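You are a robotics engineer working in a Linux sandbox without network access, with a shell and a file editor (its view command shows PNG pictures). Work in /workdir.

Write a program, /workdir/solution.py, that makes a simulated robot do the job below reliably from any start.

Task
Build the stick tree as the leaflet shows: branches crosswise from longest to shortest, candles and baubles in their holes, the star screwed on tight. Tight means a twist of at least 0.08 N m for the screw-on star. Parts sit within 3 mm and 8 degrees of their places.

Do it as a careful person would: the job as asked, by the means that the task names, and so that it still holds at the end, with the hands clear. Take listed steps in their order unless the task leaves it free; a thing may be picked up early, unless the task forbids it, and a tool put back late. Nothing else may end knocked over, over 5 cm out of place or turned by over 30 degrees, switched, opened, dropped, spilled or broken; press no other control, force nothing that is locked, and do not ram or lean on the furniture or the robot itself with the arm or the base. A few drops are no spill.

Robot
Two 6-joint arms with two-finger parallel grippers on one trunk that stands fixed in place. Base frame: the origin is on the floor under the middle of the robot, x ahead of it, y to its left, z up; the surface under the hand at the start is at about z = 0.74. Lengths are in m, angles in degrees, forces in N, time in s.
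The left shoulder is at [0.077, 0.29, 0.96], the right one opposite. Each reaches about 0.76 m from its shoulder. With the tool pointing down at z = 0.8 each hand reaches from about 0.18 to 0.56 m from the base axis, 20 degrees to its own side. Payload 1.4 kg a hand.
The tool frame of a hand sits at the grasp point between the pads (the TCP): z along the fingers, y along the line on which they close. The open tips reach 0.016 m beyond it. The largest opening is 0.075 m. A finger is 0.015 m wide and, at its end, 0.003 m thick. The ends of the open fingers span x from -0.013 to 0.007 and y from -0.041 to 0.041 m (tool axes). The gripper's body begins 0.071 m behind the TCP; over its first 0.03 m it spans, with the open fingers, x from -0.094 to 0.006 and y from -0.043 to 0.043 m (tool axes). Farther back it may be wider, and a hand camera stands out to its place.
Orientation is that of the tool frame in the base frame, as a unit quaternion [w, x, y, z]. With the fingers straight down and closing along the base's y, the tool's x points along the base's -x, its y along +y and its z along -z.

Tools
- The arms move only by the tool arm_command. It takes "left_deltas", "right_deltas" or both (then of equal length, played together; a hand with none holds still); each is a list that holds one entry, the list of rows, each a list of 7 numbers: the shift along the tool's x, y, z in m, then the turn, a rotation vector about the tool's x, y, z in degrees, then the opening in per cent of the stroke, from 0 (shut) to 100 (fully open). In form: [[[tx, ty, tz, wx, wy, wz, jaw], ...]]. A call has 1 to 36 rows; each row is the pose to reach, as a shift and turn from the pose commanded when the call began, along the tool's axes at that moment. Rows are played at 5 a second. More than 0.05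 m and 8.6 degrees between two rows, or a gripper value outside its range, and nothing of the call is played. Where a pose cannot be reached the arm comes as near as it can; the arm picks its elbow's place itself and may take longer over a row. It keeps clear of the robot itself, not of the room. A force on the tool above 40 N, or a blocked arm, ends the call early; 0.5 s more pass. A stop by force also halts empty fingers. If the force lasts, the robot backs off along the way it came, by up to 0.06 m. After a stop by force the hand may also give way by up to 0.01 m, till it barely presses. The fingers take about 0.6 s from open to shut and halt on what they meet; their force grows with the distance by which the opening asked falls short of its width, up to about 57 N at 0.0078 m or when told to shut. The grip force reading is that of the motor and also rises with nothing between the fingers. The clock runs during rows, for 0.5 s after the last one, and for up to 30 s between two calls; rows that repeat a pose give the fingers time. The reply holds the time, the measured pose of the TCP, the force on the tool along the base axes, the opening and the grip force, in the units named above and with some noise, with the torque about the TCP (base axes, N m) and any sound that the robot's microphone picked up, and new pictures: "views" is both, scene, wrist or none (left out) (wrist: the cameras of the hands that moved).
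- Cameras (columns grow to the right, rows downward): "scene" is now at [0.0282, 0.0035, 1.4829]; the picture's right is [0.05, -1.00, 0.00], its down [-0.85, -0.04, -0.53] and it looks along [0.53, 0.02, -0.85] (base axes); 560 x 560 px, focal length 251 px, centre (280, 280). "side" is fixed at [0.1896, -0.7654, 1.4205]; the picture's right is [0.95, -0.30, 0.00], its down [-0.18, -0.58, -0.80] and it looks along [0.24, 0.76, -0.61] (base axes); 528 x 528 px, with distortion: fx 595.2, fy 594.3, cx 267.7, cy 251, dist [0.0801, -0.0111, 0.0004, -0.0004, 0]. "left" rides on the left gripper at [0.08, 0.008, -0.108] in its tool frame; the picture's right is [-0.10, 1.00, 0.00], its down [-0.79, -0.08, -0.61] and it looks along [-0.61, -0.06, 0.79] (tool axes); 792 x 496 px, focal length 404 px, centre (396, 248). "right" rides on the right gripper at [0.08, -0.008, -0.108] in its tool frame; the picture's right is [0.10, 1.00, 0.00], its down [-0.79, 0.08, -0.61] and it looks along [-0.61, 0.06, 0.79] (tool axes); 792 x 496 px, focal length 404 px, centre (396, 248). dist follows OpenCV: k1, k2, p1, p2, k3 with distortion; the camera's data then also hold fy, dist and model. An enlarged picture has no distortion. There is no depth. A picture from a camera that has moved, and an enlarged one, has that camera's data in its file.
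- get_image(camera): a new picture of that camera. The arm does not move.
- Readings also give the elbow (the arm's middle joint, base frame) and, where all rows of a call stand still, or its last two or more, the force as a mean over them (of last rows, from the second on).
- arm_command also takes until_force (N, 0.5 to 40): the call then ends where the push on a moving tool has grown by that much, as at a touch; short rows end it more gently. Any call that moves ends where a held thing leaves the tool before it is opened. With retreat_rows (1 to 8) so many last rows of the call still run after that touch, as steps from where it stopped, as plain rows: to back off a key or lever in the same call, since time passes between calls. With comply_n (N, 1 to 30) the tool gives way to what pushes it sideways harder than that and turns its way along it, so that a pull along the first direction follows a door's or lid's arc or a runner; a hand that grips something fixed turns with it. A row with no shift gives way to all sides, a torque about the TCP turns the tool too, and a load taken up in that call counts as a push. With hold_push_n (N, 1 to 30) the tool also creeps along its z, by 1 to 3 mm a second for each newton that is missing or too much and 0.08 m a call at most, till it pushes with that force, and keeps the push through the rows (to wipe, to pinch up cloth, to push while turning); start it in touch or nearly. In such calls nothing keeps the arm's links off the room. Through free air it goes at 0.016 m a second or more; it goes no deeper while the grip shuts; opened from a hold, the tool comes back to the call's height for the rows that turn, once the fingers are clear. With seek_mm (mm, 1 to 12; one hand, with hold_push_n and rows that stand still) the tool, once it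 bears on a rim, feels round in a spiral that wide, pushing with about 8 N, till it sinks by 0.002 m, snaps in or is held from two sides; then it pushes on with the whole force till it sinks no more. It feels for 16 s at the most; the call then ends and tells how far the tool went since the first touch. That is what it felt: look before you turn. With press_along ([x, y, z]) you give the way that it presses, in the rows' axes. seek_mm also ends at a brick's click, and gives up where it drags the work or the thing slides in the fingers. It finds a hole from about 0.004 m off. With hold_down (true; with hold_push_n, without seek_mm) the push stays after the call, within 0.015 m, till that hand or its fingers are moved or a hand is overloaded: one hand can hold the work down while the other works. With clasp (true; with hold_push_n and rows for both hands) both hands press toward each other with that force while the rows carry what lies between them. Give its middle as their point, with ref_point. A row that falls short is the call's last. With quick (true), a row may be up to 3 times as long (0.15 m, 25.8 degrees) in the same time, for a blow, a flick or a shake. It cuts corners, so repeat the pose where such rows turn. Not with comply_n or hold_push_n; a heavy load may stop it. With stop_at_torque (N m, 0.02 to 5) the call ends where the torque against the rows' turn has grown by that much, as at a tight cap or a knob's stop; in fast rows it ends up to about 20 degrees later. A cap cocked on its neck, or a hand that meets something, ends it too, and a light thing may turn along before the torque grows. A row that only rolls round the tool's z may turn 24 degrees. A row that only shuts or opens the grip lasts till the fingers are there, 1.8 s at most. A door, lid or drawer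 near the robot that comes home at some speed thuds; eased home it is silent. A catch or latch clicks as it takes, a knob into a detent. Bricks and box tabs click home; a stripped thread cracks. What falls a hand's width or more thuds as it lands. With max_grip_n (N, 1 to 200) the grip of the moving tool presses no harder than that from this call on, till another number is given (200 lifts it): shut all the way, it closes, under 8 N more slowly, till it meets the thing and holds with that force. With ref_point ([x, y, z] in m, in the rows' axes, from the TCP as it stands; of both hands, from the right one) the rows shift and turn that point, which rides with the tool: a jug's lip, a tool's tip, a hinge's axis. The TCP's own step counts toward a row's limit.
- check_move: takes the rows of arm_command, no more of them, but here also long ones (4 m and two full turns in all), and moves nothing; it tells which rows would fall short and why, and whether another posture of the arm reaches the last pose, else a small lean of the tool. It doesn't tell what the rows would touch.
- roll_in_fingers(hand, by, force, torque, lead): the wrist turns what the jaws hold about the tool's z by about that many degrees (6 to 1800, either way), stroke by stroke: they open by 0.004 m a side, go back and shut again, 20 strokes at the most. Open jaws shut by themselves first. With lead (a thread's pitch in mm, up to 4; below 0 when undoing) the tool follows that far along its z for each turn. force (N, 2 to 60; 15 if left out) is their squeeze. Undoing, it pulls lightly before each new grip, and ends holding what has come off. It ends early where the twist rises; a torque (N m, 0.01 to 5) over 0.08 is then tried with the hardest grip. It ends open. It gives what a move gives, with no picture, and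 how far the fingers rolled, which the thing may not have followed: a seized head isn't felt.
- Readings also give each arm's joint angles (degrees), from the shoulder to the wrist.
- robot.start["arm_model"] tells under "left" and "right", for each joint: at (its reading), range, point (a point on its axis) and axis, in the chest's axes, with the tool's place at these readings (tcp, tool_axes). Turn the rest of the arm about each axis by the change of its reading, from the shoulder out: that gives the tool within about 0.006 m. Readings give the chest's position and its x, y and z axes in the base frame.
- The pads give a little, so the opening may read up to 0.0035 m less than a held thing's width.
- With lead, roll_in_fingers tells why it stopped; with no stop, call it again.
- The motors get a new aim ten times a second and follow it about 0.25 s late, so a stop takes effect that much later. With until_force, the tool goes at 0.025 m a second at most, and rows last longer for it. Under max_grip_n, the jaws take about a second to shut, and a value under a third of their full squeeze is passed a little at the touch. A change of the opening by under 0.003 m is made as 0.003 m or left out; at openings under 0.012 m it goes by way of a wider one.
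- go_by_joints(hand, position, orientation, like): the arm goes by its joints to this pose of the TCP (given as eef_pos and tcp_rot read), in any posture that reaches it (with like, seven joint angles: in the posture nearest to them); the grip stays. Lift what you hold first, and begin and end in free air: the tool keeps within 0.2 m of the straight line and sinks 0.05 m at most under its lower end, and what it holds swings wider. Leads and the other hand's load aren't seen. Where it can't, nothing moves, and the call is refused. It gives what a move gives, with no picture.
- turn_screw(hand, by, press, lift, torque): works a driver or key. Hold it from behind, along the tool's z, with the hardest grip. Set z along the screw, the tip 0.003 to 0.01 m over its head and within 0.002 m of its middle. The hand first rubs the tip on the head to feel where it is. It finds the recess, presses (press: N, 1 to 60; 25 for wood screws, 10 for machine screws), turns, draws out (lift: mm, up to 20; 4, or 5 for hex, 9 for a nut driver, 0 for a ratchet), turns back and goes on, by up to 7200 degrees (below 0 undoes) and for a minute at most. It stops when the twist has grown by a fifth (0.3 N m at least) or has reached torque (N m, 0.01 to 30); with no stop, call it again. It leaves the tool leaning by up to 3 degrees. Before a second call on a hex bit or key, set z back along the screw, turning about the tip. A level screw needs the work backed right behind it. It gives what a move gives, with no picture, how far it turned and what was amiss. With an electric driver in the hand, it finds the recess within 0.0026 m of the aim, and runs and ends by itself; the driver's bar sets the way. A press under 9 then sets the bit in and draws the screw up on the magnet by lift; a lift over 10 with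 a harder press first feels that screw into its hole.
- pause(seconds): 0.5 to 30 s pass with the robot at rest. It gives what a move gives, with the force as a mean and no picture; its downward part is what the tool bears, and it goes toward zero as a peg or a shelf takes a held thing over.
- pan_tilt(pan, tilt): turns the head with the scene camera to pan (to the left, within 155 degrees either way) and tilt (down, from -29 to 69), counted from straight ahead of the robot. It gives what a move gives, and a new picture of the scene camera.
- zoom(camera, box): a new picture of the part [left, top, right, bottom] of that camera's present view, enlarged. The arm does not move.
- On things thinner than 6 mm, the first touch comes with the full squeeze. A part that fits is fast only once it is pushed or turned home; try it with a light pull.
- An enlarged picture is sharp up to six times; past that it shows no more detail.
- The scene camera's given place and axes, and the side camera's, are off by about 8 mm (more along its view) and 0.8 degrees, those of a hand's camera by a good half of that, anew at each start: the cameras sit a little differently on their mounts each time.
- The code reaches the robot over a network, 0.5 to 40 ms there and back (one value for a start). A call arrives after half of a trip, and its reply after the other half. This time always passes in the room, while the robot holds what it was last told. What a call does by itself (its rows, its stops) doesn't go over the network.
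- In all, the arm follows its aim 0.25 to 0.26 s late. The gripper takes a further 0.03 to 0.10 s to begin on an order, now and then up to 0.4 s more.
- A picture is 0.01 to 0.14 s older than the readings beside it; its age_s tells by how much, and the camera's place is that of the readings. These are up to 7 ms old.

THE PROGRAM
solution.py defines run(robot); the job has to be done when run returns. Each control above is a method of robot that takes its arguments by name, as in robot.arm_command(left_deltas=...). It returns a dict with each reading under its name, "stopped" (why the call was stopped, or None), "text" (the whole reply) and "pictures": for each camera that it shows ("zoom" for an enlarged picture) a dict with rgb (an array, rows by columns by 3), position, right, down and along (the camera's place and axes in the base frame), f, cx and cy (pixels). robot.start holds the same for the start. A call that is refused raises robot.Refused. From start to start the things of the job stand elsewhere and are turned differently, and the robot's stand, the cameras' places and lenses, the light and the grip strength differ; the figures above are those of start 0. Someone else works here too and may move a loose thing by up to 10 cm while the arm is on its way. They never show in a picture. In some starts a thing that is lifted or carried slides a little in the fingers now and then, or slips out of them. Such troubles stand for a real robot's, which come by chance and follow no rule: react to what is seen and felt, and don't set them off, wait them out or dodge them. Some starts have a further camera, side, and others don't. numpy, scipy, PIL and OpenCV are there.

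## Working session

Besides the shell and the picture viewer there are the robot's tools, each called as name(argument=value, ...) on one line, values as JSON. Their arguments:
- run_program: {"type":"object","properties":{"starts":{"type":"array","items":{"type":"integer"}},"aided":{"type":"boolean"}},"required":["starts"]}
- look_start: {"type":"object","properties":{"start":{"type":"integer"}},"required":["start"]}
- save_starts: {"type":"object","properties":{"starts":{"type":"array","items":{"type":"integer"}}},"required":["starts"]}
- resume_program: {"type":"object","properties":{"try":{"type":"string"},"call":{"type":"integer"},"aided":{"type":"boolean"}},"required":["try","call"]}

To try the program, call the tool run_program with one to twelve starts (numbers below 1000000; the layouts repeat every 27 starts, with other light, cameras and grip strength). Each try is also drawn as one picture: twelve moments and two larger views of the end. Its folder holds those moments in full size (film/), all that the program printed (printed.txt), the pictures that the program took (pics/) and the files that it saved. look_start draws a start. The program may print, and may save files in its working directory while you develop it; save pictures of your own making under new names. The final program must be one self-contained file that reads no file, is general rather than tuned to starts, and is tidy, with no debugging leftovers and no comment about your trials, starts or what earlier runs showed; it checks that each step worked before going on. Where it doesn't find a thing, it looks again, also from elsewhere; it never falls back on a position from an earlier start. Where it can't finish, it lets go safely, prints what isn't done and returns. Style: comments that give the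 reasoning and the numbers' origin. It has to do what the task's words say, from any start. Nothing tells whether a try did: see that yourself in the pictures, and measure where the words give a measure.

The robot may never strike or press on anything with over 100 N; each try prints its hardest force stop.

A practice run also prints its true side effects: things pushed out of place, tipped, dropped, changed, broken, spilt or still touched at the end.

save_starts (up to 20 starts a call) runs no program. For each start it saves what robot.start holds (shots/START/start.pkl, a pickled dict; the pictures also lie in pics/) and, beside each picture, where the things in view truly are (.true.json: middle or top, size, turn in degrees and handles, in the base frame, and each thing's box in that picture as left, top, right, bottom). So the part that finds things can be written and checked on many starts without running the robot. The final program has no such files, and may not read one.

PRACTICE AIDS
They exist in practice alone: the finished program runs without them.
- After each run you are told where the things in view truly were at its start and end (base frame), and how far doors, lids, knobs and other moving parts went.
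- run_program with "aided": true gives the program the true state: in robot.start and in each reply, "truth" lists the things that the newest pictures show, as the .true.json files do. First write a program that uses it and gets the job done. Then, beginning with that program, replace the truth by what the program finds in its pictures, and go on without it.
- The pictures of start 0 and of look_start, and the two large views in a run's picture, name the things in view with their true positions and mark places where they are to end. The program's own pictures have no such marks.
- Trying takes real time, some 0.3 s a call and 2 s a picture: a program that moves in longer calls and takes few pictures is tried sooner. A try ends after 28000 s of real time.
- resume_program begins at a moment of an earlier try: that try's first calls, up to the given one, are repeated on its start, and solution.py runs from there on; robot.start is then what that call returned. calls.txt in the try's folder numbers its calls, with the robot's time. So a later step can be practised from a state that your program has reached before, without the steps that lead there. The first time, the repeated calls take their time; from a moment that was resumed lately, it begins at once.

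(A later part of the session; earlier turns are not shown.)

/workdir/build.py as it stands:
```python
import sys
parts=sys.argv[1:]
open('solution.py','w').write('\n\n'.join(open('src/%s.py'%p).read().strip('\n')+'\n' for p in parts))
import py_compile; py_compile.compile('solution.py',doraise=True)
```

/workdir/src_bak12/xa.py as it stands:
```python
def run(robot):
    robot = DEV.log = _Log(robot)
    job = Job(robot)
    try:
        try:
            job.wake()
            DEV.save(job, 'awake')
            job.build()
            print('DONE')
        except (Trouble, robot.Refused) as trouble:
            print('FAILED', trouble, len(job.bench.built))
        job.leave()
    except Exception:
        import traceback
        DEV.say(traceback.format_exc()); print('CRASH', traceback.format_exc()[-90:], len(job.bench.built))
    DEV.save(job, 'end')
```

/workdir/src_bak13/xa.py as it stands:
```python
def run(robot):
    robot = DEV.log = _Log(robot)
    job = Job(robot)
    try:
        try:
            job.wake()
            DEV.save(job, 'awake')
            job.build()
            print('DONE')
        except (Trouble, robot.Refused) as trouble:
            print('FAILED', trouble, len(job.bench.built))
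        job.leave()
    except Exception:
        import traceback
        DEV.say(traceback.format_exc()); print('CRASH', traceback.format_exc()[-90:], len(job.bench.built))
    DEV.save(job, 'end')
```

```bash
cd /workdir && ls src && wc -l src/*.py && grep -n "find_foot" -r src | head; cat b.sh
```

```text
arm.py
body.py
devlog.py
doc.py
eye.py
fit.py
handle.py
head.py
job.py
kin.py
main.py
parts.py
plan.py
rig.py
scout.py
shapes.py
survey.py
x1.py
x2.py
x3.py
x4.py
x5.py
x6.py
x7.py
x8.py
x9.py
x_base.py
xa.py
xb.py
xc.py
xd.py
xe.py
xf.py
   239 src/arm.py
   173 src/body.py
    59 src/devlog.py
    11 src/doc.py
    26 src/eye.py
   262 src/fit.py
   289 src/handle.py
    14 src/head.py
   459 src/job.py
   167 src/kin.py
    11 src/main.py
   159 src/parts.py
   201 src/plan.py
   293 src/rig.py
   161 src/scout.py
   176 src/shapes.py
   340 src/survey.py
    22 src/x1.py
    38 src/x2.py
    65 src/x3.py
    13 src/x4.py
    25 src/x5.py
     9 src/x6.py
    38 src/x7.py
    29 src/x8.py
    48 src/x9.py
    27 src/x_base.py
    16 src/xa.py
    23 src/xb.py
    18 src/xc.py
    15 src/xd.py
    18 src/xe.py
     3 src/xf.py
  3447 total
python build.py head kin shapes fit parts body survey eye arm rig plan scout handle job devlog "$@"
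```

```bash
cd /workdir && cat src/scout.py
```

```text
# ---------------------------------------------------------------- getting to know the table

KIT = ["rod", "star"] + [f"branch {i + 1}" for i in range(len(BRANCH_LENGTHS))] + 4 * ["candle", "bauble"]
PARKED = {hand: pose(tool_axes(0, 0), (0.26, 0.42 * SIDE[hand], 1.0)) for hand in HANDS}  # out of the head's view


class Scout(Rig):
    """Finds the parts, and places to look at them from."""

    def wake(self):
        """Take the arms out of the way, find the foot, and fit the head's and the hands' cameras."""
        for arm in self.arms.values():
            self.anchor(arm, inverse(arm.hand, shifted(forward(arm.hand, arm.read), (-0.01, 0, 0.01))))
            self.line(arm, PARKED[arm.hand], 0.04, jaw=FULL_OPENING)
            arm.camera_mount = fit_mount([self.robot.start["pictures"][arm.hand], self.hand_picture(arm)], arm.told_mount)
            arm.adopt()
        self.survey(self.find_bench())
        for arm in self.arms.values():
            self.calibrate(arm)
        self.bench.room[1].T = blend(*(arm.base for arm in self.arms.values()), 0.5)

    def find_bench(self):
        """Find the foot, and return the head's view of the table. Something else may be as red and as large, so
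        the edges of the foot, the racks and the board have to agree with that view."""
        for pan, tilt in ((0, 58), (0, 48), (20, 58), (-20, 58)):
            picture = self.robot.pan_tilt(pan=pan, tilt=tilt)["pictures"]["scene"]
            self.head_lens = picture["f"], np.array([picture["cx"], picture["cy"]]), picture["rgb"].shape[1]
            told = Thing(None, told_pose(picture), (0.02, 2), "head")
            for foot in red_squares(View(picture, told), told.p):
                self.head = told.copy(told.doubt)
                view = self.table_view(foot)
                bench = Bench(next((T for T in red_squares(view, foot[:3, 3]) if gap(T, foot)[0] < 0.05), foot))
                fit([(view, thing) for thing in bench.things() if thing.name != "board"], search=0.012, rounds=(4, 3))
                score = agreement(fit([(view, thing) for thing in bench.things()], rounds=(3, 2, 1.2)))
                DEV.say('head', bench.frame[:3, 3], heading(bench.frame[:, 0]), score)
                if score > 0.5:
                    self.bench = bench
                    self.head.doubt = 4 * self.head.covariance  # it was fitted to things that are only a few pixels high
                    bench.room.append(find_leaflet(View(picture, self.head), bench.frame))
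                    return view
        raise Trouble("the tree's foot is not to be seen")

    def table_view(self, foot):
        corners = list(itertools.product((-0.24, 0.3), (-0.56, 0.56), (0,)))
        return self.head_view(apply(foot, corners), 160)

    def wanted(self):
        """The names of the parts that should lie about."""
        placed = self.bench.built + [arm.held for arm in self.arms.values() if arm.held]
        return list((Counter(KIT) - Counter(t.name for t in placed)).elements())

    def park(self, arm):
        if gap(arm.tool(), PARKED[arm.hand])[0] > 0.04:
            self.travel(arm, arm.solve(PARKED[arm.hand]))
        if arm.adrift:
            self.anchor(arm, arm.aim)

    def survey(self, view=None):
        """Bring the loose parts up to date with the head's camera."""
        if view is None:
            for arm in self.arms.values():
                self.park(arm)
            view = self.table_view(self.bench.frame)
        view.camera = self.head.copy()
        self.bench.look_over(view, self.wanted(), self.covers())
        DEV.say('survey', [(t.name, t.p.round(3).tolist()) for t in self.bench.loose], 'missing', self.bench.missing(self.wanted()))

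    def viewpoint(self, arm, points, merit=None, avoid=None, margin=0.02, distances=(0.18, 0.22, 0.28), but=()):
        """Joint angles from which a hand's camera sees the points past its own fingers, or None. `merit` rates
        a line of sight (camera to points); the arm keeps `margin` from all things and from the beads `avoid`."""
        points = np.atleast_2d(points)
        other = self.other(arm)
        things = self.bench.things() + self.bench.room
        solids = Solids(things, other.berth() if avoid is None else np.vstack([avoid, other.berth()]))
        screens = self.bench.things(but) + self.bench.room + [Cover(other.beads(carried=other.carried(held=False)))]
        options = []
        for azimuth, pitch in itertools.product(range(-180, 180, 15), range(0, 110, 15)):
            R = tool_axes(azimuth, pitch)
            for far, aside in itertools.product(distances, (0, -0.4, 0.4)):
                sight = far * R @ unit((-0.32, aside, 0.95))  # 20 degrees over the picture's middle, clear of the fingertips
                q = arm.solve(pose(R, points.mean(0) - sight - R @ arm.mount[:3, 3]))
                if arm.room(q) > 5:
                    worth = (merit(sight) if merit else 0.2 / far) - 0.1 * abs(aside) - 0.02 * abs(q - arm.q).sum()
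                    options.append((worth, points.mean(0) - sight, q))
        best = None, None
        for worth, eye, q in sorted(options, key=lambda o: -o[0]):
            if best[0] is not None and worth <= best[0]:
                break
            worth -= hidden(eye, points, screens, 0.001).mean()
            if (best[0] is None or worth > best[0]) and solids.gap(arm.beads(q)) > margin:
                best = worth, q
        return best[1]

    def sides_of(self, thing):
        """Bring a hand's camera to a part from three sides in turn, and yield that arm each time."""
        middle, sights = apply(thing.T, thing.shape.bounds[0]), []

        def merit(sight):
            return 0.2 / np.linalg.norm(sight) - max([0] + [unit(sight) @ earlier for earlier in sights])

        for arm in 2 * sorted(self.arms.values(), key=lambda arm: np.linalg.norm(arm.shoulder - middle)):
            self.park(self.other(arm))
            q = self.viewpoint(arm, [middle, middle + 0.02 * UP], merit, but=[thing])
            if q is not None and len(sights) < 3:
                self.travel(arm, q, FULL_OPENING)
                sights.append(unit(middle - arm.camera().p))
                yield arm

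    def examine(self, thing):
        """Measure a loose part from close by, and forget it if it is not there."""
        for arm in self.sides_of(thing):
            thing.doubt = afresh(thing)
            self.look([arm])
            DEV.say('examine', thing.name, thing.p.round(3), '%.2f %d' % (thing.score, thing.seen), 'up %.2f' % thing.T[2, 2], undecided(thing))
            if thing.score < 0.45:
                self.bench.find_again(self.views[0].fixed(), thing, self.covers())
            elif showed(thing) and not undecided(thing):
                return
        if thing.score < 0.45:
            self.bench.loose.remove(thing)
            self.bench.phantoms.append(thing)

    def search(self, name):
        """Look for a part with the hands' cameras, first where the head does not see: under and behind the tree."""
        grid = [(x, y, BOARD_TOP + 0.01) for x in np.arange(0.12, 0.7, 0.04) for y in np.arange(-0.52, 0.53, 0.04)]
        bench = self.bench
        left = np.array([p for p in grid if bench.on_table(p)])
        left = left[Solids(bench.fixed[:3] + [bench.foot] + bench.room).gaps(specks(left)) > 0.005]
        in_sight = ~hidden(self.head.p, left, bench.things() + self.covers(), 0.015)
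        left = left[np.argsort(np.linalg.norm(left - bench.foot.p, axis=1) + in_sight)]
        for _ in range(16):
            if not len(left) or name not in bench.missing(self.wanted()):
                break
            apart = np.linalg.norm(left - left[0], axis=1)
            done = apart < 0.03
            for arm in sorted(self.arms.values(), key=lambda arm: np.linalg.norm(arm.shoulder - left[0])):
                self.park(self.other(arm))
                q = self.viewpoint(arm, left[apart < 0.1], lambda sight: -0.3 * unit(sight)[2], None, 0.03, (0.25, 0.32))
                if q is not None:
                    self.travel(arm, q, FULL_OPENING)
                    self.look([arm])
                    view = self.views[0].fixed()
                    bench.find_parts(view, self.wanted(), self.covers(), 0.55)
                    near = view.inside(view.project(left)[0], 50) & (np.linalg.norm(left - view.camera.p, axis=1) < 0.45)
                    done |= near & ~hidden(view.camera.p, left, bench.things() + self.covers(), 0.005)
                    DEV.say('search', arm.hand, left[0], done.sum(), 'of', len(left), bench.missing(self.wanted()))
                    break
            left = left[~done]

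    def calibrate(self, arm):
        """Look at the table from a few very different postures, which settles the arm's model."""
        for turn in range(8):
            spot = apply(self.bench.frame, (0.04, SIDE[arm.hand] * (0.0, 0.16, -0.04, 0.1)[turn % 4], 0.03))
            toward = tool_axes(SIDE[arm.hand] * (-35, -85, -10, 40, -70, 0, 70, -40)[turn], (40, 60, 75, 45, 40, 30, 50, 70)[turn])[:, 2]
            q = self.viewpoint(arm, spot, lambda sight: unit(sight) @ toward, None, 0.035 + 1.3 * arm.unsure, (0.24, 0.3, 0.38))
            with suppress(Trouble):  # one view more or less does not matter
                self.travel(arm, q)
                if self.look([arm]) and arm.unsure < ROUGH:
                    self.bench.find_parts(self.views[0].fixed(), self.wanted(), self.covers(), 0.7)
                DEV.say('calib', arm.hand, 'unsure %.1f' % (arm.unsure * 1000))
        self.park(arm)
```

```bash
cd /workdir && cat src/xa.py && sh b.sh xa && python -c "import solution"; df -h . | tail -1; ls runs | tail -15
```

```text
def run(robot, kind=None):
    robot = DEV.log = _Log(robot)
    job = (kind or Job)(robot)
    try:
        try:
            job.wake()
            DEV.save(job, 'awake')
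            job.build()
            print('DONE')
        except (Trouble, robot.Refused) as trouble:
            print('FAILED', trouble, 18 - len(job.empty_seats()))
        job.leave()
        DEV.save(job, 'end')
    except Exception:
        import traceback
        DEV.say(traceback.format_exc()); print('CRASH', traceback.format_exc()[-90:])
/dev/vda        252G   17G   65G  21% /
037_start77
038_start117
038_start118
038_start119
038_start120
038_start121
038_start122
038_start123
038_start124
038_start125
038_start126
038_start127
038_start131
039_start119
039_start125
```

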